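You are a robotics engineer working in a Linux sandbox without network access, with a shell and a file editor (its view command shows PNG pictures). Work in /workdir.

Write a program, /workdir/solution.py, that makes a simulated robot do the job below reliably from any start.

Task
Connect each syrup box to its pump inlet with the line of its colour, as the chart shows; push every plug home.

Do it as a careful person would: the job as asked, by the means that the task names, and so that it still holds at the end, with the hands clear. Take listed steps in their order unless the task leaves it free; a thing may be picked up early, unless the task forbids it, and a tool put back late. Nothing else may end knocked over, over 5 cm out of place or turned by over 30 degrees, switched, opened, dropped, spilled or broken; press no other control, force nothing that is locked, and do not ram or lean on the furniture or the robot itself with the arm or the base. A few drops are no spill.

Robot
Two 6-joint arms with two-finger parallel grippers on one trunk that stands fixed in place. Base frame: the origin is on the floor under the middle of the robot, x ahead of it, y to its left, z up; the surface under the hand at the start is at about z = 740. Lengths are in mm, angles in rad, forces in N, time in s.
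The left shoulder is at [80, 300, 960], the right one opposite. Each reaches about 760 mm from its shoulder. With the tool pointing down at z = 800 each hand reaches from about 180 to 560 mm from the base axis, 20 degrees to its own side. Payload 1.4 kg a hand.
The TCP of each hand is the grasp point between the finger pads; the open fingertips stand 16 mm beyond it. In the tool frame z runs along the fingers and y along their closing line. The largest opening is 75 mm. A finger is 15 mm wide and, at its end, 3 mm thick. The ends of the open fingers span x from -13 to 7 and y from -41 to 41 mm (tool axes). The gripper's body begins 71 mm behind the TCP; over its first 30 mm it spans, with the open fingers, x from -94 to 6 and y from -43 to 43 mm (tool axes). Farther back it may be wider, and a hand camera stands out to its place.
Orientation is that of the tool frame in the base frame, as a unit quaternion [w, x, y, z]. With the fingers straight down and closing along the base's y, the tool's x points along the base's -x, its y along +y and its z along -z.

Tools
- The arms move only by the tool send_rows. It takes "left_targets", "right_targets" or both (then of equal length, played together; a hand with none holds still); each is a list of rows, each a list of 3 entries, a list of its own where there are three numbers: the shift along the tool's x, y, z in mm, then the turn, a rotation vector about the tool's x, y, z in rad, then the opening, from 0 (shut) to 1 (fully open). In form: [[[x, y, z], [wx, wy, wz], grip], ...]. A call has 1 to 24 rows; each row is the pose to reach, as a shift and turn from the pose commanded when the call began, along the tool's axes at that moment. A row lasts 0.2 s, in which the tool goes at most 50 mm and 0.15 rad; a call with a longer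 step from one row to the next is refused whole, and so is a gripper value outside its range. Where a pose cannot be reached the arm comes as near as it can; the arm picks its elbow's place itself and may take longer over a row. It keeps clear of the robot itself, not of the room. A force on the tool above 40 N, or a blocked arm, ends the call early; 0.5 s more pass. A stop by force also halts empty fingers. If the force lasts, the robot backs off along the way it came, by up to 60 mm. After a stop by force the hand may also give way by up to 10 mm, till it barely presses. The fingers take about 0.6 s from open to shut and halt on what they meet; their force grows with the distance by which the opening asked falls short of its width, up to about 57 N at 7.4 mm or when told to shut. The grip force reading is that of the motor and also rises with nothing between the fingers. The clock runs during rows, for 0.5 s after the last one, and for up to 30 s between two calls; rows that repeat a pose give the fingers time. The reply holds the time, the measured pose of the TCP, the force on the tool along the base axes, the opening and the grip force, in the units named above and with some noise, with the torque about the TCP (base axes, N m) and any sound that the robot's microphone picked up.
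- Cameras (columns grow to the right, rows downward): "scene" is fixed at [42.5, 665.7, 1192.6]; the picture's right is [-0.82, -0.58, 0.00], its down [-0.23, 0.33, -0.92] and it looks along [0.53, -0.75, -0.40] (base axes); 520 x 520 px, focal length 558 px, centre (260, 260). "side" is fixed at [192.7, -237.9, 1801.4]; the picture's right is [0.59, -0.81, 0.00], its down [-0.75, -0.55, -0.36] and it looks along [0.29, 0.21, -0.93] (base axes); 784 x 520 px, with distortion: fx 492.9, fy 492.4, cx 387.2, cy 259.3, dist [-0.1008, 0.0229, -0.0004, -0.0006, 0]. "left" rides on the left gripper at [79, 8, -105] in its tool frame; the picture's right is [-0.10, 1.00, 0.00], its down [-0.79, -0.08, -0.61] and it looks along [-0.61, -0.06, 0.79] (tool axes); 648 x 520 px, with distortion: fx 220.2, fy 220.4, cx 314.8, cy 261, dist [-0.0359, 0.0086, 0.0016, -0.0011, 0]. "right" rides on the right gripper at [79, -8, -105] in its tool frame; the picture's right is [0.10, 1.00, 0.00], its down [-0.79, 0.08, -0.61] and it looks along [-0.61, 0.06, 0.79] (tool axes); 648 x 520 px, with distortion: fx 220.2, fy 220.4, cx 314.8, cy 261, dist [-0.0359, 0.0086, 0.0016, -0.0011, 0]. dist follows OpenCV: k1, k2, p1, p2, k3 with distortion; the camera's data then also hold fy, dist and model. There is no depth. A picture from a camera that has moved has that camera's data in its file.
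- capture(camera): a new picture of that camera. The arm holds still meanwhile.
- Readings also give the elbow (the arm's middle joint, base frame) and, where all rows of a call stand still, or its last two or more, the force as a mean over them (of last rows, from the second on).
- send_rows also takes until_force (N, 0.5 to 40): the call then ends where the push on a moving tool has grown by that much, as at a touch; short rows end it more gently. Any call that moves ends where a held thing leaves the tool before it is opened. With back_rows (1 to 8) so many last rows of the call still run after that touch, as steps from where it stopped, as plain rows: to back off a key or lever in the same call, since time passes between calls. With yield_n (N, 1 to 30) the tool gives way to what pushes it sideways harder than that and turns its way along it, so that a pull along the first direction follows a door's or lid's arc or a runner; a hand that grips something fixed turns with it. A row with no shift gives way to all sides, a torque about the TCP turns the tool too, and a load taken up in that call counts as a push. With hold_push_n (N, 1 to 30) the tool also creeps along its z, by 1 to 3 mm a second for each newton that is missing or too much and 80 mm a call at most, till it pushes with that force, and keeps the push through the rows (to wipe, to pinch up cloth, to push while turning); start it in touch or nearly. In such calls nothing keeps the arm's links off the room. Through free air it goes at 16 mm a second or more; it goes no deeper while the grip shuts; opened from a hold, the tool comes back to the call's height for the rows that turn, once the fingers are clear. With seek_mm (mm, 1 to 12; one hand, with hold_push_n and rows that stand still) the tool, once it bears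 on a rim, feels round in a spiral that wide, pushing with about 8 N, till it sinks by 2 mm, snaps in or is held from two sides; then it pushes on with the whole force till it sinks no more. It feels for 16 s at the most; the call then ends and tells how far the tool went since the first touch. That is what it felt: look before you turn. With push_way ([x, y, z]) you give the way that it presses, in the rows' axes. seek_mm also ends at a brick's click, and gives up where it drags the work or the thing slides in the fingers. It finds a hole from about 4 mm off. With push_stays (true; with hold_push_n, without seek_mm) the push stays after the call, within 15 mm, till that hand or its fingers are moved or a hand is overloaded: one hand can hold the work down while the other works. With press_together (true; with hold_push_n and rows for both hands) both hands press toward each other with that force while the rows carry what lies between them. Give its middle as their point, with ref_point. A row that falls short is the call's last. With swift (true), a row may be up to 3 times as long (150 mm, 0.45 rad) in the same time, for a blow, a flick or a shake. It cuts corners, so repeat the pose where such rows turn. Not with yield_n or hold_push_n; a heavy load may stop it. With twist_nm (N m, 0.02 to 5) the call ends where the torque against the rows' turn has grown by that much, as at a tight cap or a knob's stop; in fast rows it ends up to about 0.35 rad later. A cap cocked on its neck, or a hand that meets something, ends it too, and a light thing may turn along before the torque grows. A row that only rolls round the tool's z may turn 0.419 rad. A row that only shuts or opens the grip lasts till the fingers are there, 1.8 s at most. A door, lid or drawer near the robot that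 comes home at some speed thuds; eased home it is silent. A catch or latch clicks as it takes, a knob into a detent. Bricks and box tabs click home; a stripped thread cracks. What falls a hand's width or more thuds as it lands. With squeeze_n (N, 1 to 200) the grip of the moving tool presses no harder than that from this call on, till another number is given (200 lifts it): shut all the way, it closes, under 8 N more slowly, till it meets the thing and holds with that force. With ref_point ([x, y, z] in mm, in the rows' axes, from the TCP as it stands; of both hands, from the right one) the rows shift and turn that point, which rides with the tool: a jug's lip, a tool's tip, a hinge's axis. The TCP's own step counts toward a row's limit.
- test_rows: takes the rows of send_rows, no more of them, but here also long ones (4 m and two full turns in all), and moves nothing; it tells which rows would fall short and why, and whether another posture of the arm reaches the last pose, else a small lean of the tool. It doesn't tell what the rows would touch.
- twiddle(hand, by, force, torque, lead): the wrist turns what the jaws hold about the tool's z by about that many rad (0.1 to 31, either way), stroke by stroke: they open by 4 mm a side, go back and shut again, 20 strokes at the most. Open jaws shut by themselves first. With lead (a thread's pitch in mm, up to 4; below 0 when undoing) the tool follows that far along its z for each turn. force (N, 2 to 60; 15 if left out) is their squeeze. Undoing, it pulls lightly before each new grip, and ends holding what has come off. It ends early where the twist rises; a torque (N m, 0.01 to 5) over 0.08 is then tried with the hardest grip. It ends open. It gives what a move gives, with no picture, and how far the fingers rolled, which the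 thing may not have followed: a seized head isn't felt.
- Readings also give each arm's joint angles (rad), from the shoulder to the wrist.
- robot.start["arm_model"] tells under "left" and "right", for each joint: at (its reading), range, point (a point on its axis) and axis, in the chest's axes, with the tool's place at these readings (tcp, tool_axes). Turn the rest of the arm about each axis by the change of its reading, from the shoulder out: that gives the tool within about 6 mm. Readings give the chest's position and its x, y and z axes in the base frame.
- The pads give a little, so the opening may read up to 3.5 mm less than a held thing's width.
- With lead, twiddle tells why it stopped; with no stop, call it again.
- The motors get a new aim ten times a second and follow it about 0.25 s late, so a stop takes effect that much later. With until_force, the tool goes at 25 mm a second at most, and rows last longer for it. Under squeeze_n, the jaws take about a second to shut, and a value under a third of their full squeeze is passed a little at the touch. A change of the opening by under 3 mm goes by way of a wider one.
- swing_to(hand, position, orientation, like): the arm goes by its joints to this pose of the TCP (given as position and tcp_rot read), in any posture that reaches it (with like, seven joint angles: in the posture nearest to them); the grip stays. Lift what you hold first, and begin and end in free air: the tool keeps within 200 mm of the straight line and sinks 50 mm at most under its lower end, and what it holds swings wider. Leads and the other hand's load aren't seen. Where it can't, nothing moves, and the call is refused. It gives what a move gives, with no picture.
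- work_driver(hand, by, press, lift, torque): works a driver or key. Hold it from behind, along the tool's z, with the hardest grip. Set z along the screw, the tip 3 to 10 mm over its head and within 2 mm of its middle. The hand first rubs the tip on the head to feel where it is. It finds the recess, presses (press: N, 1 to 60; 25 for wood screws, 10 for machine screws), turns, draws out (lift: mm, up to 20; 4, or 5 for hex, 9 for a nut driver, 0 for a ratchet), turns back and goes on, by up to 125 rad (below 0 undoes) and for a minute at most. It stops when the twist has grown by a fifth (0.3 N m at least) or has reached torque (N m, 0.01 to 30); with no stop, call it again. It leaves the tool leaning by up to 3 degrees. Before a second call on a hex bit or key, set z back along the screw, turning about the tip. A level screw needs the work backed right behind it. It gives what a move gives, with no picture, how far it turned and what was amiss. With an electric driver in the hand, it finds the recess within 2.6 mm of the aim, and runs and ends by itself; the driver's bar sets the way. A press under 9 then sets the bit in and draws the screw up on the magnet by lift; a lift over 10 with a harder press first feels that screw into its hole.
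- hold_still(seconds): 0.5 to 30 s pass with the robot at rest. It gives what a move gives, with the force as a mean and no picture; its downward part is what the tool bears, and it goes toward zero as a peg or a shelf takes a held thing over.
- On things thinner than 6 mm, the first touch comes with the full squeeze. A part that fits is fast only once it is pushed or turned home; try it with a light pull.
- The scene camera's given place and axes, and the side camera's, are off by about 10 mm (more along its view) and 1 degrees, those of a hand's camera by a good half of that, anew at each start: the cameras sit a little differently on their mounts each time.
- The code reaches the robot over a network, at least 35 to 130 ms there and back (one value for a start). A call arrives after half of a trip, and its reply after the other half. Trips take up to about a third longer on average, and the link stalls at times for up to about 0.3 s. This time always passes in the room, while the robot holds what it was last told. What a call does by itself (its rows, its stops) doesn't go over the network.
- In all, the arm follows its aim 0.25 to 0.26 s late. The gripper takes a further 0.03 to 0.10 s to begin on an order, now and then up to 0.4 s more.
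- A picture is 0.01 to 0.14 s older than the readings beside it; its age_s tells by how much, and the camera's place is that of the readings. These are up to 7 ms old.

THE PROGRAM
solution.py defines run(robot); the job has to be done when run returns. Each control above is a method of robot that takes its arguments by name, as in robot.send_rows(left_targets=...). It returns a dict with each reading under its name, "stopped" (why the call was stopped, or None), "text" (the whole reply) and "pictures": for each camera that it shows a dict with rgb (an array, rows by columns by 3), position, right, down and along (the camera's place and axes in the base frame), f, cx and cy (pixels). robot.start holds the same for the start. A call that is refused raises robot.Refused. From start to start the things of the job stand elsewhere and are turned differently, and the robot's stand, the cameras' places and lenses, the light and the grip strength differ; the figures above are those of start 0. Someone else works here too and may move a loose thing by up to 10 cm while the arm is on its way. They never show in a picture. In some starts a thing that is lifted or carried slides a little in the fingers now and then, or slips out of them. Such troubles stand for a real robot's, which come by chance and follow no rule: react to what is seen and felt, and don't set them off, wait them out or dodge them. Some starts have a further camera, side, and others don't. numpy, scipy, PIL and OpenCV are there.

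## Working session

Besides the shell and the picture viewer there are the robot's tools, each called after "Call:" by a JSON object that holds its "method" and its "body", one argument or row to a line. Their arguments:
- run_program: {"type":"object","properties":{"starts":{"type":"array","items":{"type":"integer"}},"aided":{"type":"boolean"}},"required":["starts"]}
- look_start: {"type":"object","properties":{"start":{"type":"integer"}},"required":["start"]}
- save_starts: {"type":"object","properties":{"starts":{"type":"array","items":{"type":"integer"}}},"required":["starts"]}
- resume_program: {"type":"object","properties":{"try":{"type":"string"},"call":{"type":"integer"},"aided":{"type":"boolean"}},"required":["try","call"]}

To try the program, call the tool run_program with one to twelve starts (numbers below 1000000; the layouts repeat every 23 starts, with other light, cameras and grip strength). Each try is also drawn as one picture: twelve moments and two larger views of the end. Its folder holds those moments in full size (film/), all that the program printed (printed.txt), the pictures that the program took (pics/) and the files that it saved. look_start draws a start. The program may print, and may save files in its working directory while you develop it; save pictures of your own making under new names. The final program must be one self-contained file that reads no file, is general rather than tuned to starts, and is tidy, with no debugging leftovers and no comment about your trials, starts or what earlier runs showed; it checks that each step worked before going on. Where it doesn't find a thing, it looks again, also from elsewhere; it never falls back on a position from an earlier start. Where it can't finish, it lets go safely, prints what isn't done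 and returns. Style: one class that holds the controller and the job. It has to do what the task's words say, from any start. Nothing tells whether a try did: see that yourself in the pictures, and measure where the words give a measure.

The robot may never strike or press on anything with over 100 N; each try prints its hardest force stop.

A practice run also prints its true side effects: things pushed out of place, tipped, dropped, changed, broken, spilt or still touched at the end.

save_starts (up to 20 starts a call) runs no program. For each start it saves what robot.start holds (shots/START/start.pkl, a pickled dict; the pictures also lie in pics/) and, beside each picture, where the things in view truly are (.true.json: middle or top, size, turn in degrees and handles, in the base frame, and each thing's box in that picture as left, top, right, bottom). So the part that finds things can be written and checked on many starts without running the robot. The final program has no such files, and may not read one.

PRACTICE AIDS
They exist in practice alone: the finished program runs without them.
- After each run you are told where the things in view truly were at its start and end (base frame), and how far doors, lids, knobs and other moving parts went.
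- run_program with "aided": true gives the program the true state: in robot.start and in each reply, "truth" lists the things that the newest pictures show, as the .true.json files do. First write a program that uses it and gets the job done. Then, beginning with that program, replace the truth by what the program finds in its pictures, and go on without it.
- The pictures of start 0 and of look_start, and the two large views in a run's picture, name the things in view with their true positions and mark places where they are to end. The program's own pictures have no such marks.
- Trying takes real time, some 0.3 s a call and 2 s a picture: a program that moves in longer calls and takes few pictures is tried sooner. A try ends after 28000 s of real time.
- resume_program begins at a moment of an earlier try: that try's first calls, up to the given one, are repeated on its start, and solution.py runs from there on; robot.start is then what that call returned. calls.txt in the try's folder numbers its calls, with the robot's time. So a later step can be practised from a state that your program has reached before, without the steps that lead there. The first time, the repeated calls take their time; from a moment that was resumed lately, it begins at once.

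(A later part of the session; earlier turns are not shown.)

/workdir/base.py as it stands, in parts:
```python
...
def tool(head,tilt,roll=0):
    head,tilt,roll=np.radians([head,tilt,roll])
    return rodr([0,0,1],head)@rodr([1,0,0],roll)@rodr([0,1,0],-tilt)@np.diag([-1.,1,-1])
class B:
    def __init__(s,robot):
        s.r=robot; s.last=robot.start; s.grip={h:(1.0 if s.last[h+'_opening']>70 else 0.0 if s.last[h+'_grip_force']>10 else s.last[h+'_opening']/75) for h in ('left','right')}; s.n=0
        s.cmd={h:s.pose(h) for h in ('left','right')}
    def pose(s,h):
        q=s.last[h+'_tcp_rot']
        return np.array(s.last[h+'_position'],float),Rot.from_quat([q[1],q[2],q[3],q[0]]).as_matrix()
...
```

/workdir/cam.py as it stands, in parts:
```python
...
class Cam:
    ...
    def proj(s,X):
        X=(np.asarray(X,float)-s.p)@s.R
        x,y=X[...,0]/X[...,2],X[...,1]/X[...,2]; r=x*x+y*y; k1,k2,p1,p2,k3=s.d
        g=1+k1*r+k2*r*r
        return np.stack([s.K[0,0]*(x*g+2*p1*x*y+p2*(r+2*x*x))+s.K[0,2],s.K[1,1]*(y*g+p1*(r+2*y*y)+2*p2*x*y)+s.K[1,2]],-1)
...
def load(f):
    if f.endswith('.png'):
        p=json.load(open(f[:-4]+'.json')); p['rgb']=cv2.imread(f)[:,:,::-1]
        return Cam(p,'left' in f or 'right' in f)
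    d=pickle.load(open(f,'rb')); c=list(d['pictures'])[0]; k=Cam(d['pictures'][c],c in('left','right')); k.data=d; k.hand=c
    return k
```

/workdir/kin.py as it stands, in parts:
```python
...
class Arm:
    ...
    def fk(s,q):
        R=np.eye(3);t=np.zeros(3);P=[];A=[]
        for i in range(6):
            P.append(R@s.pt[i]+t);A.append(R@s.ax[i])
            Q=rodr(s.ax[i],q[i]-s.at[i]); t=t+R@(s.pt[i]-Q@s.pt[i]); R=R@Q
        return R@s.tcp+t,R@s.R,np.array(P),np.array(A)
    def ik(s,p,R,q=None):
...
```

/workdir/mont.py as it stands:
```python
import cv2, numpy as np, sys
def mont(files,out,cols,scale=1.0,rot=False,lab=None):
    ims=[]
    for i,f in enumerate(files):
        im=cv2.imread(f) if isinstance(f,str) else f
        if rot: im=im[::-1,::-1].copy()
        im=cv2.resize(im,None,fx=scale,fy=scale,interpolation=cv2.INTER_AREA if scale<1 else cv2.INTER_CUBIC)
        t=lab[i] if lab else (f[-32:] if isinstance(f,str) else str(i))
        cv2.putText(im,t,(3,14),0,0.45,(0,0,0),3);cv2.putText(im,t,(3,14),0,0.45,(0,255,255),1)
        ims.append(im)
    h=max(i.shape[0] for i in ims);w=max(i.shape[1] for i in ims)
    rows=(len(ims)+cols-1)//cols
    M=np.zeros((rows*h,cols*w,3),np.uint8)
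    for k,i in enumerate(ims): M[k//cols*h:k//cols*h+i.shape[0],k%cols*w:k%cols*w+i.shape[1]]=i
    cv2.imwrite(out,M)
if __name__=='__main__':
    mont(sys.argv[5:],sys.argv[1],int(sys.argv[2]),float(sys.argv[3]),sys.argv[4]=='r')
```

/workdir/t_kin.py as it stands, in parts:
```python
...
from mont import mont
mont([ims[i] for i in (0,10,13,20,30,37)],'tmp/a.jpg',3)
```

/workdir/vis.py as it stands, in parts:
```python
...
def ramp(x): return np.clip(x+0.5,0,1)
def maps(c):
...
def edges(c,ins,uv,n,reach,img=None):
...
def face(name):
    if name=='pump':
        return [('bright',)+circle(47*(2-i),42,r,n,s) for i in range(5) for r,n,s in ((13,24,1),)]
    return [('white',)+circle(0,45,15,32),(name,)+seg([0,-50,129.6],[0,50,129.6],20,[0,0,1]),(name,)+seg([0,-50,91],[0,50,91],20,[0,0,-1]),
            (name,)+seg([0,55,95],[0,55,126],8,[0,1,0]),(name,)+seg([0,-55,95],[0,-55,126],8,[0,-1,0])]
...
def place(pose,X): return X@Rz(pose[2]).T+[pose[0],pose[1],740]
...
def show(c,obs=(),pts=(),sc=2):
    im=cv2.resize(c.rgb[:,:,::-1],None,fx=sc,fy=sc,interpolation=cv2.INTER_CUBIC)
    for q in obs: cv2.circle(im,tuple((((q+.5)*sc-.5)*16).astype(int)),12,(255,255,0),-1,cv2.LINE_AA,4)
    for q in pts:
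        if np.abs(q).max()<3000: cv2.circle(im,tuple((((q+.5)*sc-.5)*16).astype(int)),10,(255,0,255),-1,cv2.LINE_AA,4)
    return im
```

```bash
cd /workdir && sed -i 's/circle(47\*(2-i),42,r,n,s) for i in range(5) for r,n,s in ((13,24,1),)/circle(46*(2-i),45,r,n,s) for i in range(5) for r,n,s in ((12,24,1),)/; s/circle(0,45,15,32)/circle(0,45,14.4,32)/; s/129\.6/128.3/g; s/,91\]/,90.4]/g; s/\[0,55,/[0,54.3,/g; s/\[0,-55,/[0,-54.3,/g' vis.py && (python3 t_kin.py 0 | sed -n 2,6p & python3 t_kin.py 5 | sed -n 2,6p; wait; python3 t_kin.py 9 | sed -n 2,36p)  && cat > t_mod.py <<'E'
from vis import *
from kin import *
import sys
c=load('runs/003_start0/cap009.pkl')
for st in sys.argv[1:]:
  out,poses=pickle.load(open('tmp/kin%s.pkl'%st,'rb'))
  start=pickle.load(open('shots/%s/start.pkl'%st,'rb'))
  for h in ('left','right'):
    arm=Arm(start,h); D=[]
    for o in out:
        if o['hand']!=h: continue
        W=np.vstack([place(poses[k],q[:,:3]) for k,q in o['O'].items()]); A=np.vstack(list(o['O'].values()))
        def f(v):
            c.p=o['p0']+v[:3]; c.R=Rot.from_rotvec(v[3:]).as_matrix()@o['R0']; return ((c.proj(W)-A[:,3:5])*A[:,5:]).sum(1)
        r=f(o['v'])
        if np.median(np.abs(r))>0.2: continue
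        J=np.array([(f(o['v']+d*1e-5)-r)/1e-5 for d in np.eye(6)]).T
        C=np.linalg.inv(J.T@J/0.3**2)+np.diag([.3]*3+[.001]*3)**2
        q=np.array(o['data'][h+'_joint angles'])[[0,1,3,4,5,6]]
        p,R,P,Ax=arm.fk(q)
        Jc=np.r_[np.cross(Ax,o['p0']-P).T,Ax.T]
        M=np.zeros((6,6)); M[:3,:3]=R; M[3:,3:]=R
        # gravity
        com=[(P[1]+P[2])/2,(P[2]+P[3])/2,P[4],P[5],p+R@[-44,0,-90]]; ms=[1.5,1.0,.45,.4,.7]
        tau=np.array([sum(m*9.8*Ax[j]@np.cross(cc-P[j],[0,0,-1e-3]) for i,(cc,m) in enumerate(zip(com,ms)) if i+1>=j) for j in range(6)])
        D.append(dict(L=np.linalg.cholesky(np.linalg.inv(C)).T,v=o['v'],Jc=Jc,M=M,tau=tau,q=q,arm=p-o['p0'],fk=p-o['data'][h+'_position']))
    print(st,h,len(D),'fk err',np.abs([d['fk'] for d in D]).max(0))
    for name,fn,sg in (('off',lambda d:np.c_[d['Jc'],d['M']],[.05]*6+[6]*3+[.01]*3),
                    ('grav',lambda d:np.c_[d['Jc'],d['M'],(d['Jc']*d['tau'])[:,1:5]],[.05]*6+[6]*3+[.01]*3+[.02]*4),
                    ('gain',lambda d:np.c_[d['Jc'],d['M'],(d['Jc']*(d['q']-[0,.5,2,.3,1.57,0]))],[.05]*6+[6]*3+[.01]*3+[.05]*6),
                    ('both',lambda d:np.c_[d['Jc'],d['M'],(d['Jc']*(d['q']-[0,.5,2,.3,1.57,0])),(d['Jc']*d['tau'])[:,1:5]],[.05]*6+[6]*3+[.01]*3+[.05]*6+[.02]*4)):
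        A=np.vstack([d['L']@fn(d) for d in D]+[np.diag(1/np.array(sg))]); b=np.concatenate([d['L']@d['v'] for d in D]+[0*np.array(sg)])
        x=np.linalg.lstsq(A,b,rcond=None)[0]
        E=np.array([d['v']-fn(d)@x for d in D]); T=np.array([e[:3]+np.cross(e[3:],d['arm']) for e,d in zip(E,D)])
        print('  ',name,'chi %.2f'%np.std(A@x-b),'tcp',T.std(0),'deg',np.degrees(E[:,3:].std(0)),'off',np.degrees(x[:6]).round(1),x[6:9].round(1),np.degrees(x[9:12]).round(1),(100*x[12:]).round(1))
E
python3 t_mod.py 0 5 9
```

```text
['red', 'yellow', 'green', 'orange', 'blue'] [[ 0.18  0.12  0.47]
 [-0.   -0.04 -0.07]
 [ 0.03  0.09  0.55]
 [-0.07  0.21 -0.22]
 [-0.03  0.17  0.01]]
['red', 'yellow', 'green', 'orange', 'blue'] [[ 0.05 -0.47  0.2 ]
 [-0.11 -0.06 -0.15]
 [ 0.14  0.35  0.56]
 [ 0.01  0.47 -0.28]
 [-0.02  0.31  0.12]]
['red', 'yellow', 'green', 'orange', 'blue'] [[ 0.17  0.86 -0.25]
 [ 0.04 -0.08  0.  ]
 [-0.05  0.3   0.4 ]
 [-0.04  0.34 -0.27]
 [-0.09  0.22  0.06]]
left 291 0.07 [-3.18  7.88 -3.03] [ 2.07  1.29 -4.42]
left 345 0.06 [-1.88  8.19 -3.04] [ 2.19  1.17 -4.42]
left 297 0.05 [-2.79  7.73 -2.26] [ 2.15  1.31 -4.47]
left 270 0.05 [-2.88  7.65 -1.55] [ 2.19  1.43 -4.44]
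left 296 0.07 [-2.85  7.37 -2.9 ] [ 2.15  1.2  -4.55]
left 351 0.06 [-2.86  9.15 -3.68] [ 2.56  0.95 -4.82]
left 277 0.06 [-2.87  7.88 -2.17] [ 2.36  1.49 -4.38]
left 248 0.06 [-3.03  6.17 -2.47] [ 2.02  1.31 -4.36]
left 310 0.06 [-2.86  8.09 -2.92] [ 2.17  1.09 -4.65]
left 125 0.68 [12.79  5.15 25.59] [ 0.16  5.68 -2.17]
left 110 0.58 [21.21 12.03 45.06] [-1.6   7.8  -2.15]
left 88 0.66 [21.85 13.56 36.89] [-0.99  4.73 -2.02]
left 222 0.53 [-11.5   20.38 -43.01] [-0.26 -0.93 -4.55]
left 353 0.11 [ 7.83  4.93 -4.56] [ 0.75 -1.57 -4.28]
left 483 0.12 [ 6.96  3.69 -4.96] [ 1.32 -0.71 -4.3 ]
left 164 0.07 [-8.85  5.4  -2.52] [ 2.55  3.17 -4.41]
left 208 0.57 [  1.49  15.08 -16.22] [ 0.4  -0.27 -4.87]
left 91 0.59 [  1.96 -23.16  38.87] [1.14 9.19 3.23]
left 501 0.06 [-2.58  5.45 -8.31] [ 2.86 -1.17 -3.63]
left 285 0.12 [ 8.99 10.19 -5.64] [ 1.71 -1.98 -4.  ]
right 236 0.06 [-1.86  4.69  4.19] [ 1.21  0.36 -3.06]
right 335 0.07 [-1.42  4.52  5.46] [ 1.26  0.41 -3.04]
right 252 0.07 [-2.29  4.41  4.17] [ 1.22  0.32 -3.03]
right 200 0.07 [-1.75  4.34  4.4 ] [ 1.26  0.26 -3.02]
right 230 0.07 [-1.97  4.9   3.23] [ 1.22  0.1  -2.97]
right 330 0.07 [-1.62  4.32  5.25] [ 0.97  0.36 -2.86]
right 237 0.07 [-2.    5.74  3.45] [ 1.03  0.1  -2.95]
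right 251 0.09 [-2.69  6.51  3.48] [ 1.27  0.13 -3.03]
right 242 0.07 [-1.68  4.65  4.48] [ 1.16  0.39 -2.84]
right 384 0.08 [-1.01  3.14  4.32] [ 0.62 -0.06 -2.73]
0 left 19 fk err [0.47 0.48 0.49]
   off chi 4.08 tcp [0.99 1.69 0.82] deg [0.32 0.38 0.33] off [-0.6  0.6 -0.5  1.3 -0.7 -0.5] [-11.6   6.5  11.4] [ 0.8 -0.7 -0.1] []
   grav chi 3.91 tcp [1.   1.69 0.76] deg [0.32 0.37 0.32] off [-0.6  0.2 -0.1  1.5 -0.7 -0.5] [-11.6   6.6  12.6] [ 0.8 -0.8 -0.1] [ 0.1 -0.2  0.4  1.5]
   gain chi 3.52 tcp [0.9  1.25 0.86] deg [0.3  0.4  0.29] off [-0.3  0.7 -0.7  1.4 -0.5 -0.3] [-10.8   7.3  11.5] [ 0.8 -0.7 -0.1] [-0.9  0.1 -0.3 -0.6 -0.8 -0.9]
   both chi 3.44 tcp [0.88 1.24 0.82] deg [0.29 0.39 0.29] off [-0.3 -0.3  1.6  0.5 -0.5 -0.3] [-10.7   7.2  11.3] [ 0.9 -0.6 -0.1] [-0.9 -1.7 -0.8  0.5 -2.3 -1.   0.2 -0.8  1.6 -3. ]
0 right 20 fk err [0.44 0.54 0.76]
   off chi 3.55 tcp [1.12 0.95 0.58] deg [0.25 0.42 0.29] off [ 0.4  0.2 -0.2  0.8  2.2  2.8] [ 3.4 -2.1  3.6] [-0.5 -0.9 -0. ] []
   grav chi 3.37 tcp [1.11 0.99 0.56] deg [0.24 0.38 0.28] off [ 0.4 -0.1  0.3  0.8  2.2  2.9] [ 3.4 -2.3  4.8] [-0.5 -1.1 -0.1] [ 0.1 -0.2  0.7  1.6]
   gain chi 3.18 tcp [1.09 0.87 0.52] deg [0.24 0.38 0.25] off [ 0.5  0.1 -0.2  1.   2.2  2.8] [ 3.9 -2.1  4.3] [-0.5 -0.9  0. ] [-0.3 -0.1 -0.5 -1.1 -0.8 -0.6]
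   both chi 3.10 tcp [1.05 0.89 0.58] deg [0.24 0.38 0.25] off [0.5 0.9 1.  0.2 2.2 2.8] [ 3.7 -2.   3.9] [-0.5 -0.9 -0. ] [-0.3  0.8 -1.  -0.3 -2.2 -0.6 -0.2 -0.4  1.1 -2.8]
5 left 20 fk err [0.49 0.61 0.56]
   off chi 2.83 tcp [0.79 0.56 0.97] deg [0.26 0.26 0.19] off [ 0.5 -0.3  1.  -1.2  1.6  3.3] [ 1.9  1.9 -8.4] [-0.  -0.3 -0.1] []
   grav chi 2.44 tcp [0.61 0.53 0.73] deg [0.21 0.28 0.19] off [ 0.5 -1.2  1.1 -0.9  1.8  3.3] [ 2.1  1.7 -7.1] [ 0.1 -0.3 -0.2] [ 0.2 -0.  -0.1  0.4]
   gain chi 2.31 tcp [0.57 0.53 0.71] deg [0.21 0.3  0.17] off [ 0.5 -0.5  1.1 -1.2  1.8  3.3] [ 2.2  1.7 -7.6] [ 0.1 -0.2 -0.2] [ 0.1  1.2 -0.   0.2  0.1 -0.4]
   both chi 2.25 tcp [0.53 0.59 0.68] deg [0.21 0.29 0.17] off [ 0.5  0.1  1.9 -2.   1.9  3.4] [ 2.   1.7 -7.8] [ 0.2 -0.2 -0.2] [ 0.1  2.  -0.1  1.4  0.2 -0.4 -0.1 -0.2  1.4 -0. ]
5 right 20 fk err [0.89 0.78 0.9 ]
   off chi 3.20 tcp [1.35 0.84 1.32] deg [0.22 0.2  0.19] off [-0.4 -0.   0.7 -1.5 -1.7 -2.2] [ 4.7 -1.4 -3.5] [ 0.1 -0.2 -0.1] []
   grav chi 2.57 tcp [0.96 0.88 0.69] deg [0.17 0.25 0.19] off [-0.4 -1.3  0.9 -1.  -1.5 -2.2] [ 5.  -1.  -1.8] [-0.1 -0.2 -0. ] [ 0.2 -0.  -0.2  0.3]
   gain chi 2.44 tcp [0.78 0.72 0.63] deg [0.18 0.25 0.2 ] off [-0.6 -0.3  1.  -1.3 -1.5 -2.2] [ 4.7 -0.8 -1.9] [-0.1 -0.1 -0.1] [ 0.5  1.6 -0.1  0.2  0.2 -0.1]
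   both chi 2.40 tcp [0.78 0.74 0.62] deg [0.18 0.25 0.2 ] off [-0.6 -0.6  1.6 -1.7 -1.5 -2.2] [ 4.7 -0.8 -1.9] [-0.1 -0.1 -0.1] [ 0.5  1.1 -0.2  0.8 -0.6 -0.1  0.1 -0.2  0.8 -1.4]
9 left 14 fk err [0.58 0.59 0.37]
   off chi 3.22 tcp [0.96 1.8  0.95] deg [0.24 0.26 0.15] off [-0.1  1.2 -1.   1.4 -0.5 -4.9] [ 4.2 -1.8  0.4] [ 0.1 -0.3  0.1] []
   grav chi 3.10 tcp [0.9  1.84 0.93] deg [0.24 0.25 0.15] off [-0.1  1.5 -1.   1.2 -0.6 -4.9] [ 3.9 -1.9  0.7] [ 0.1 -0.5  0.1] [-0.1 -0.   0.6  1.2]
   gain chi 2.48 tcp [0.35 0.88 0.88] deg [0.22 0.29 0.2 ] off [ 0.2  0.8 -0.8  1.4 -0.4 -4.8] [ 4.1 -1.   0.8] [ 0.1 -0.4  0.2] [-1.9 -1.4 -0.7 -1.1 -0.5 -0.3]
   both chi 2.42 tcp [0.33 0.87 0.89] deg [0.22 0.28 0.2 ] off [ 0.2  0.1  0.1  1.2 -0.4 -4.7] [ 4.2 -1.   0.8] [ 0.2 -0.4  0.2] [-1.9 -2.8 -1.  -0.8 -1.9 -0.3  0.1 -0.3  0.4 -2.6]
9 right 20 fk err [0.82 0.47 0.69]
   off chi 3.37 tcp [0.58 1.23 1.08] deg [0.34 0.29 0.16] off [0.2 0.2 0.1 0.3 1.4 2.8] [-3.7 -0.8 -4.6] [-0.3 -0.1  0.2] []
   grav chi 2.97 tcp [0.72 1.01 1.02] deg [0.29 0.29 0.16] off [ 0.2 -0.8  0.1  0.5  1.6  2.8] [-3.3 -0.5 -3.2] [-0.5 -0.   0.3] [ 0.2  0.   0.1 -0.2]
   gain chi 2.88 tcp [0.64 0.88 0.98] deg [0.28 0.32 0.15] off [0.3 0.2 0.1 0.4 1.6 2.9] [-3.1 -0.9 -4.1] [-0.5  0.1  0.3] [-0.4  1.2 -0.2  0.   0.2 -0.4]
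   both chi 2.80 tcp [0.59 0.91 0.99] deg [0.27 0.31 0.15] off [ 0.4 -1.5  1.4 -0.4  1.7  2.9] [-3.  -1.  -3.9] [-0.6  0.   0.3] [-0.4 -1.3 -0.1  1.3  0.4 -0.4  0.3 -0.5  1.6  0.4]
```

```bash
cd /workdir && cat > t_fing.py <<'E'
from vis import *
from mont import mont
MO={(0,'left'):([-11.6,6.6,12.6],[.8,-.8,-.1]),(0,'right'):([3.4,-2.3,4.8],[-.5,-1.1,-.1]),(5,'left'):([2.1,1.7,-7.1],[.1,-.3,-.2]),(5,'right'):([5,-1,-1.8],[-.1,-.2,0]),(9,'left'):([3.9,-1.9,.7],[.1,-.5,.1]),(9,'right'):([-3.3,-.5,-3.2],[-.5,0,.3])}
C=[]
for j,((st,h),(t,r)) in enumerate(MO.items()):
    for i in range(4):
        c=load('runs/003_start%d/cap%03d.pkl'%(st,i+1+4*(h=='right')))
        q=c.data[h+'_tcp_rot']; R=Rot.from_quat([*q[1:],q[0]]).as_matrix()
        c.p0=R.T@(c.p-c.data[h+'_position']); c.R0=R.T@c.R; c.j=j; c.op=c.data[h+'_opening']
        if i==0 and j<2: print(c.p0,c.R0.round(4).tolist())
        m=maps(c); v=cv2.GaussianBlur(m['v'],(0,0),.6); c.dark=ramp((0.68-v/cv2.dilate(v,np.ones((9,9))))/0.3)
        C.append(c)
v0=np.array([np.r_[t,np.radians(r)] for t,r in MO.values()])
ZO=np.array([15,8,0,-4,-12,-22,-32,-42.]); ZI=np.array([13,5,-5,-15,-25,-35.])
def model(g,op,s):
    out=np.c_[0*ZO+g[0],s*(op/2+g[2:10]),ZO]; inn=np.c_[g[10:16],s*(op/2+g[16]+g[17]*(16-ZI)),ZI]
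    tip=np.array([[g[0]-0.5,s*(op/2+0.3),g[1]],[g[0]-.5,s*(op/2+.9),g[1]]])
    P=[];T=[];N=[]
    for L,n in ((out,[0,s,0]),(inn,[0,-s,0]),(tip,[0,0,1])):
        if L is inn and op<30: continue
        if L is tip and op>5: continue
        for a,b in zip(L[:-1],L[1:]):
            for u in (.125,.375,.625,.875): P.append(a+u*(b-a)); T.append(b-a); N.append(n)
    return np.array(P),np.array(T),np.array(N,float)
g=np.r_[6,16,1.5,3.5,5.5,7,11,15,19,23,-5,-10,-16,-22,-28,-34,0,0.02]
x=np.r_[g,v0.ravel()]
def setc(c,x): v=x[18+6*c.j:24+6*c.j]; c.p=c.p0+v[:3]; c.R=Rot.from_rotvec(v[3:]).as_matrix()@c.R0
for reach in (8,6,4,2,2):
    O=[]
    for c in C:
        setc(c,x); c.q=[]
        for s in (1,-1):
            P,T,N=model(x,c.op,s); uv=c.proj(P); n=(c.proj(P+.01*T)-uv)[:,::-1]*[1,-1]; n/=np.linalg.norm(n,axis=1)[:,None]; n*=np.sign(((c.proj(P+N)-uv)*n).sum(1))[:,None]
            q,ok=edges(c,c.dark,uv,n,reach); O.append((c,s,q,n,ok)); c.q+=list(q[ok])
    def F(x):
        o=[((x[18:].reshape(6,6)-v0)/[3,3,5,.01,.01,.01]).ravel(),(x[1:2]-16)*10]
        for c,s,q,n,ok in O: setc(c,x); o.append(((c.proj(model(x,c.op,s)[0])-q)*n).sum(1)[ok])
        return np.concatenate(o)
    r=least_squares(F,x,loss='soft_l1',f_scale=.3,x_scale='jac',max_nfev=15); x=r.x
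print(np.median(np.abs(r.fun)),x[:18]); print((x[18:].reshape(6,6)-v0)*[1,1,1,57,57,57])
mont([show(C[i],C[i].q,np.vstack([C[i].proj(model(x,C[i].op,s)[0]) for s in(1,-1)]),3)[480:960,500:1500] for i in (0,3,13,23)],'tmp/a.jpg',2,.8)
E
python3 t_fing.py
```

```text
[  79.08    7.82 -105.02] [[0.0985, 0.7869, -0.6092], [-0.9951, 0.0793, -0.0585], [0.0023, 0.612, 0.7909]]
[  79.4    -5.95 -104.31] [[-0.0952, 0.7874, -0.609], [-0.9955, -0.0753, 0.0582], [0.0, 0.6118, 0.791]]
0.3392748194847014 [  6.95  16.     2.11   3.42   4.85   5.55   7.08  11.32  15.52  19.7   -7.07 -17.12 -25.85 -34.66 -43.03 -52.11  -0.43   0.05]
[[ 0.52 -2.13 -0.74 -0.61  0.48 -0.73]
 [-0.23 -0.89  0.05  0.47  0.25  0.28]
 [-0.73 -1.47  3.24 -0.46  0.19 -0.05]
 [-2.11  0.47  3.59  0.34  0.18  0.01]
 [ 0.74 -0.66  1.89 -0.41  0.   -0.24]
 [ 0.79 -1.25  1.14  0.39  0.12 -0.2 ]]
```

View /workdir/tmp/a.jpg

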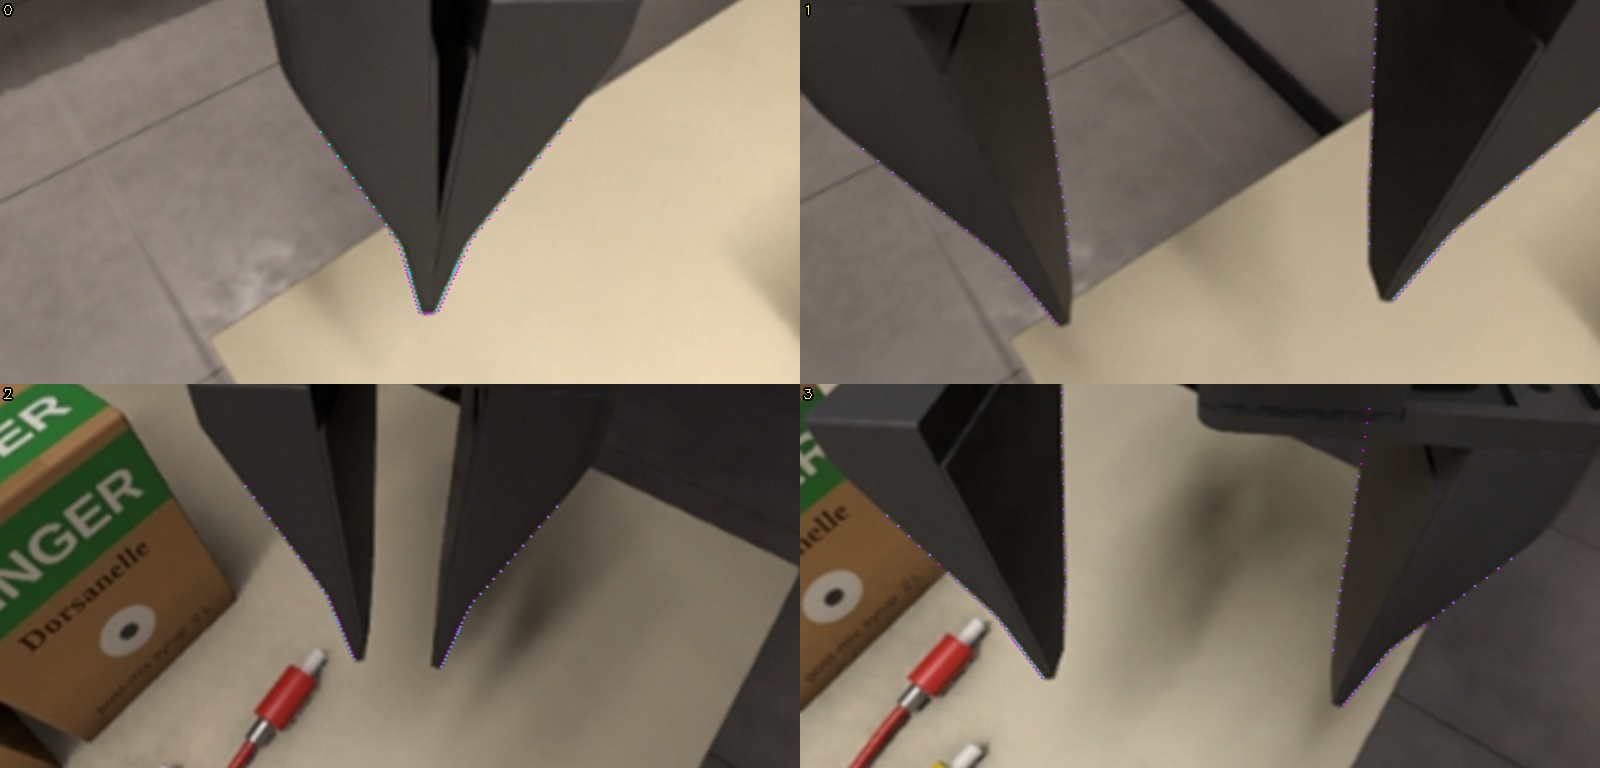

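```bash
cd /workdir && python3 -c "
from cam import *
for st in (0,9):
  o=[]
  for i in range(1,49):
    c=load('runs/003_start%d/cap%03d.pkl'%(st,i)); h=c.hand
    q=c.data[h+'_tcp_rot']; R=Rot.from_quat([*q[1:],q[0]]).as_matrix()
    o.append(R.T@(c.p-c.data[h+'_position'])-[79,8 if h=='left' else -8,-105])
  print(np.array(o).T.round(1))
for i in range(6):
    s=pickle.load(open(f'shots/{i}/start.pkl','rb'))
    for h in ('left','right'):
        R=np.array(s['arm_model'][h]['tool_axes']).T; c=Cam(s['pictures'][h]); print(R.T@(c.p-s[h+'_position']),(R.T@c.R).round(4).ravel().tolist())
"
sed -i 's/for i in range(4):/for i in (1,1,2,3):/; s/if L is tip and op>5: continue/pass/; s/(op\/2+0.3)/(op\/2+0.5)/; s/(op\/2+.9)/(op\/2+1.2)/; s/ZO=np.array(\[15,8,0,-4,-12,/ZO=np.array([15,8,0,-9,-14,/' t_fing.py; python3 t_fing.py
```

```text
[[ 0.1  0.1  0.2  0.   0.4  0.2  0.3  0.3 -0.2  0.9 -0.8 -0.3  0.7  0.1  0.2  0.  -0.   0.4  0.3  0.3  0.4 -0.3 -0.1  0.6  0.  -0.4 -0.3 -0.2 -1.   0.5 -0.8 -0.8  0.2 -0.5 -0.1 -0.4 -0.5 -0.5 -0.3
  -0.2 -0.1 -0.6 -0.5  0.5 -0.7 -1.4 -0.3 -0.2]
 [-0.2 -0.2 -0.2 -0.3  2.1  1.9  1.9  1.8 -0.2 -0.2 -0.4 -0.3 -0.2 -0.4 -0.3 -0.3 -0.5 -0.4 -0.2  0.2  0.2 -0.3  0.5 -0.8 -0.4  0.1 -0.5 -0.1  0.8  1.1  1.   1.1  1.2  1.3  1.3  1.6  1.4  0.9  0.6
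   0.7  0.8 -0.9 -0.1  1.7  0.4  1.   0.7 -0.7]
 [-0.   0.1 -0.  -0.2  0.7  0.7  0.6  0.6  0.3 -0.7  0.4  0.4 -1.  -0.3 -0.3  0.  -0.2 -0.1 -0.3 -0.3 -0.3 -0.3 -0.1 -0.3 -0.8 -0.1  0.1  0.   1.3  0.3  2.   1.3  0.9  0.9  1.1  1.1  0.9  0.8  0.9
   0.9  0.2  1.2  1.6  0.1  0.4  1.   1.7  1. ]]
[[ 0.2  0.2  0.1  0.1 -0.8 -0.8 -0.7 -0.8 -0.5  0.8 -0.4 -0.4  0.2  0.1  0.3  0.1  0.1  0.   0.5  0.8  0.5  0.  -0.1 -0.   0.4 -0.3  0.5 -0.2 -1.  -0.2 -1.  -1.1 -0.4 -0.4 -0.8 -0.9 -0.5 -0.2 -0.4
  -0.3 -0.8 -0.   0.1 -0.1 -0.4 -1.  -0.7  0.6]
 [-0.1 -0.1 -0.2 -0.1  0.8  0.8  0.9  0.9 -0.  -0.5 -0.1 -0.5 -0.4 -0.1 -0.  -0.4 -0.2 -0.3 -0.   0.7  0.1  0.3  0.2 -0.1 -0.2  0.1 -0.9 -0.2 -0.2 -0.2  0.1  0.2 -0.  -0.3 -0.2 -0.4  0.1  0.1 -0.1
  -0.4 -0.3 -1.7 -1.4  1.2 -0.6  0.4 -0.1 -1.2]
 [-0.4 -0.3 -0.4 -0.4  0.6  0.7  0.8  0.7 -0.1 -0.6 -0.1  0.  -0.6 -0.1 -0.2 -0.1  0.1 -0.3 -0.4 -0.7 -0.3  0.   0.1 -0.5  0.1 -0.   0.2 -0.7  1.5  0.8  1.5  1.7  0.7  1.2  1.3  1.4  1.1  1.3  1.2
   0.9  1.   0.9  1.5  1.4  0.6  1.3  0.8  0.5]]
[  79.32    7.48 -105.49] [0.0985, 0.7875, -0.6085, -0.9952, 0.0786, -0.0594, 0.001, 0.6113, 0.7914]
[  78.12   -6.73 -104.23] [-0.0964, 0.7877, -0.6085, -0.9953, -0.0756, 0.0599, 0.0011, 0.6114, 0.7913]
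[  78.98    7.88 -105.53] [0.0983, 0.7867, -0.6095, -0.9952, 0.0785, -0.0594, 0.0011, 0.6123, 0.7906]
[  80.84   -8.07 -103.97] [-0.0964, 0.7869, -0.6097, -0.9953, -0.0757, 0.0596, 0.0008, 0.6125, 0.7904]
[  79.64    7.88 -105.3 ] [0.098, 0.7864, -0.6099, -0.9952, 0.078, -0.0592, 0.001, 0.6127, 0.7903]
[  78.93   -9.26 -104.36] [-0.0972, 0.7866, -0.6098, -0.9952, -0.0765, 0.0599, 0.0005, 0.6127, 0.7903]
[  76.72    7.34 -102.33] [0.0984, 0.7877, -0.6083, -0.9952, 0.0777, -0.0603, -0.0002, 0.6112, 0.7914]
[  77.66   -7.75 -104.42] [-0.0967, 0.7878, -0.6083, -0.9953, -0.0763, 0.0593, 0.0002, 0.6112, 0.7915]
[  79.34    7.79 -105.4 ] [0.0963, 0.7868, -0.6097, -0.9953, 0.077, -0.058, 0.0013, 0.6125, 0.7905]
[  77.77   -9.14 -104.42] [-0.0983, 0.7865, -0.6097, -0.9951, -0.0768, 0.0614, 0.0014, 0.6128, 0.7902]
[  79.11    7.66 -105.16] [0.0983, 0.7869, -0.6093, -0.9952, 0.0774, -0.0605, -0.0005, 0.6123, 0.7907]
[  78.73   -6.34 -104.3 ] [-0.0969, 0.7871, -0.6091, -0.9953, -0.0771, 0.0587, -0.0008, 0.6119, 0.7909]
0.0798024305406034 [  5.7   16.     2.79   4.07   5.53   7.03   8.55  12.    16.18  20.39  -6.1  -16.1  -24.87 -33.55 -41.78 -50.43  -0.34   0.05]
[[ 0.39 -1.04 -2.39 -0.34  0.49 -0.38]
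 [-0.22 -1.67 -1.51  0.3   0.3   0.06]
 [-0.58 -0.52  1.66 -0.28  0.11  0.25]
 [-1.89 -0.19  2.2   0.25  0.11 -0.23]
 [ 0.85 -0.19  0.54 -0.31 -0.02 -0.11]
 [ 0.68 -2.28 -0.36  0.21  0.14 -0.56]]
```

```bash
cd /workdir && cat > t_stiff.py <<'E'
from cam import *
from kin import Arm
from base import tool
L=[(400,300,830,0,35,0),(400,300,900,0,35,0),(400,300,830,0,35,0),(400,300,800,0,35,0),(400,300,830,0,35,0),(400,260,830,0,35,0),(400,300,830,0,35,0),(400,340,830,0,35,0),(400,300,830,0,35,0),
(420,150,820,0,35,0),(420,0,820,0,35,0),(420,-80,820,0,35,0),(350,100,950,0,20,0),(350,200,830,-70,35,0),(350,300,830,-60,35,20),(350,250,830,45,35,0),(380,100,850,-20,10,0),(380,200,850,0,35,35),(380,200,850,0,35,-35),(350,50,830,-70,35,0)]
for st in (0,5,9):
  start=pickle.load(open('shots/%s/start.pkl'%st,'rb'))
  for k,(h,s) in enumerate((('left',1),('right',-1))):
    arm=Arm(start,h); E=[];T=[]
    for i,(x,y,z,hd,t,r) in enumerate(L):
        d=pickle.load(open('runs/003_start%d/cap%03d.pkl'%(st,9+i+20*k),'rb'))
        q=np.array(d[h+'_joint angles'])[[0,1,3,4,5,6]]
        qc=arm.ik(np.array([x,s*y,z*1.]),tool(s*hd,t,s*r),q)[0]
        p,R,P,A=arm.fk(q); J=np.r_[np.cross(A,p-P).T/1000,A.T]
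        E.append(qc-q); T.append(-J.T@np.r_[d[h+'_force'],d[h+'_wrist_torque']])
    E=np.array(E);T=np.array(T)
    print(st,h,'K',np.array([np.polyfit(E[:,j],T[:,j],1)[0] for j in range(6)]),'corr',np.array([np.corrcoef(E[:,j],T[:,j])[0,1] for j in range(6)]),'min',(E.min(0)*1000).round(),'max',(E.max(0)*1000).round())
    if st==9 and k==0: print((E.T*1000).round()); print(T.T)
E
python3 t_stiff.py
```

```text
0 left K [ 15.22  -3.56  53.09 -17.22   0.09   2.74] corr [ 0.29 -0.15  0.95 -0.7   0.01  0.71] min [ -7. -21. -28. -26. -26. -26.] max [ 8. 32. 12. 28. 33. 29.]
0 right K [ -2.36  -3.58  42.38 -15.18   0.93   3.12] corr [-0.07 -0.15  0.91 -0.64  0.18  0.72] min [ -7. -23. -31. -36. -27. -26.] max [ 9. 29. 18. 25. 27. 25.]
5 left K [  5.63  -3.58  48.23 -14.15  -1.17   2.96] corr [ 0.14 -0.17  0.91 -0.63 -0.19  0.75] min [ -8. -24. -40. -39. -24. -29.] max [11. 34. 16. 29. 29. 24.]
5 right K [ 14.92  -5.76  50.68 -13.45  -1.64   2.9 ] corr [ 0.37 -0.3   0.92 -0.58 -0.25  0.7 ] min [-13. -27. -24. -32. -24. -31.] max [ 8. 30. 17. 29. 26. 25.]
9 left K [  9.79   1.15  47.54 -15.68  -0.35   3.34] corr [ 0.2   0.04  0.86 -0.7  -0.06  0.78] min [-11. -20. -35. -27. -31. -30.] max [ 8. 29. 16. 36. 29. 30.]
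[[  3.   3.   5.   5.   7.   3.   7.   3.   7.  -3.   2.   6.  -4. -11.  -6.   8.   8.   2.  -7.   1.]
 [-15.  -8.  15.  15.  -8.   2.  -8.  -0.  -8.   6.  27.  29.  -1.  19.  -8.  11.  25. -20.  16.  12.]
 [  9. -14.   4.   3. -24. -30. -15. -19.  -8. -10. -24. -35.  -5.   6.   9. -14. -27.   6.  16. -19.]
 [-22.  29. -27. -23.  25.  19.   8.   9.   1.  25.  24.  36.  28.  -2. -23.  20.  17. -19. -25.  23.]
 [ 18.  16.  16.  16.  16.  25. -14. -16.  25.  22.  25.  25. -18. -26.  15.  23. -15.  29. -31.  17.]
 [-17. -12. -10.  -9.  -9.  20. -12. -17.  23.  16.  20.  25. -21. -30. -16.  30. -19.   9.  17. -22.]]
[[-0.14  0.09 -0.1  -0.29  0.06  0.24 -0.26 -0.02  0.04 -0.08  0.69  0.4   0.07 -0.16 -0.09  0.36 -0.01 -0.49 -0.   -0.31]
 [-0.12 -0.6   0.26  0.22 -0.4  -0.53 -0.3  -0.74 -0.39 -0.26 -0.24 -0.83  0.57  0.33 -0.02 -0.31 -0.28 -0.01  0.4  -0.46]
 [ 0.57 -0.78  0.45  0.37 -0.65 -0.72 -0.26 -1.36 -0.2  -0.97 -1.18 -1.61  0.91  0.33  0.57 -0.9  -1.23  0.91  0.35 -1.15]
 [ 0.37 -0.28  0.17  0.17 -0.28 -0.28 -0.08 -0.64 -0.02 -0.54 -0.79 -1.11  0.49  0.07  0.33 -0.52 -0.92  0.6   0.1  -0.62]
 [ 0.09 -0.02  0.11  0.19  0.01 -0.1   0.1  -0.03  0.    0.02 -0.25 -0.08 -0.09  0.13  0.06 -0.13 -0.    0.29  0.03  0.16]
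 [-0.03 -0.02 -0.03 -0.08 -0.01  0.08 -0.02 -0.03  0.05  0.06  0.17  0.19 -0.05 -0.06 -0.01  0.12 -0.   -0.02 -0.04 -0.13]]
9 right K [ 27.28   2.5   49.44 -14.05  -3.31   3.36] corr [ 0.6   0.09  0.88 -0.65 -0.35  0.61] min [-14. -20. -26. -34. -22. -22.] max [ 9. 32. 18. 30. 27. 21.]
```

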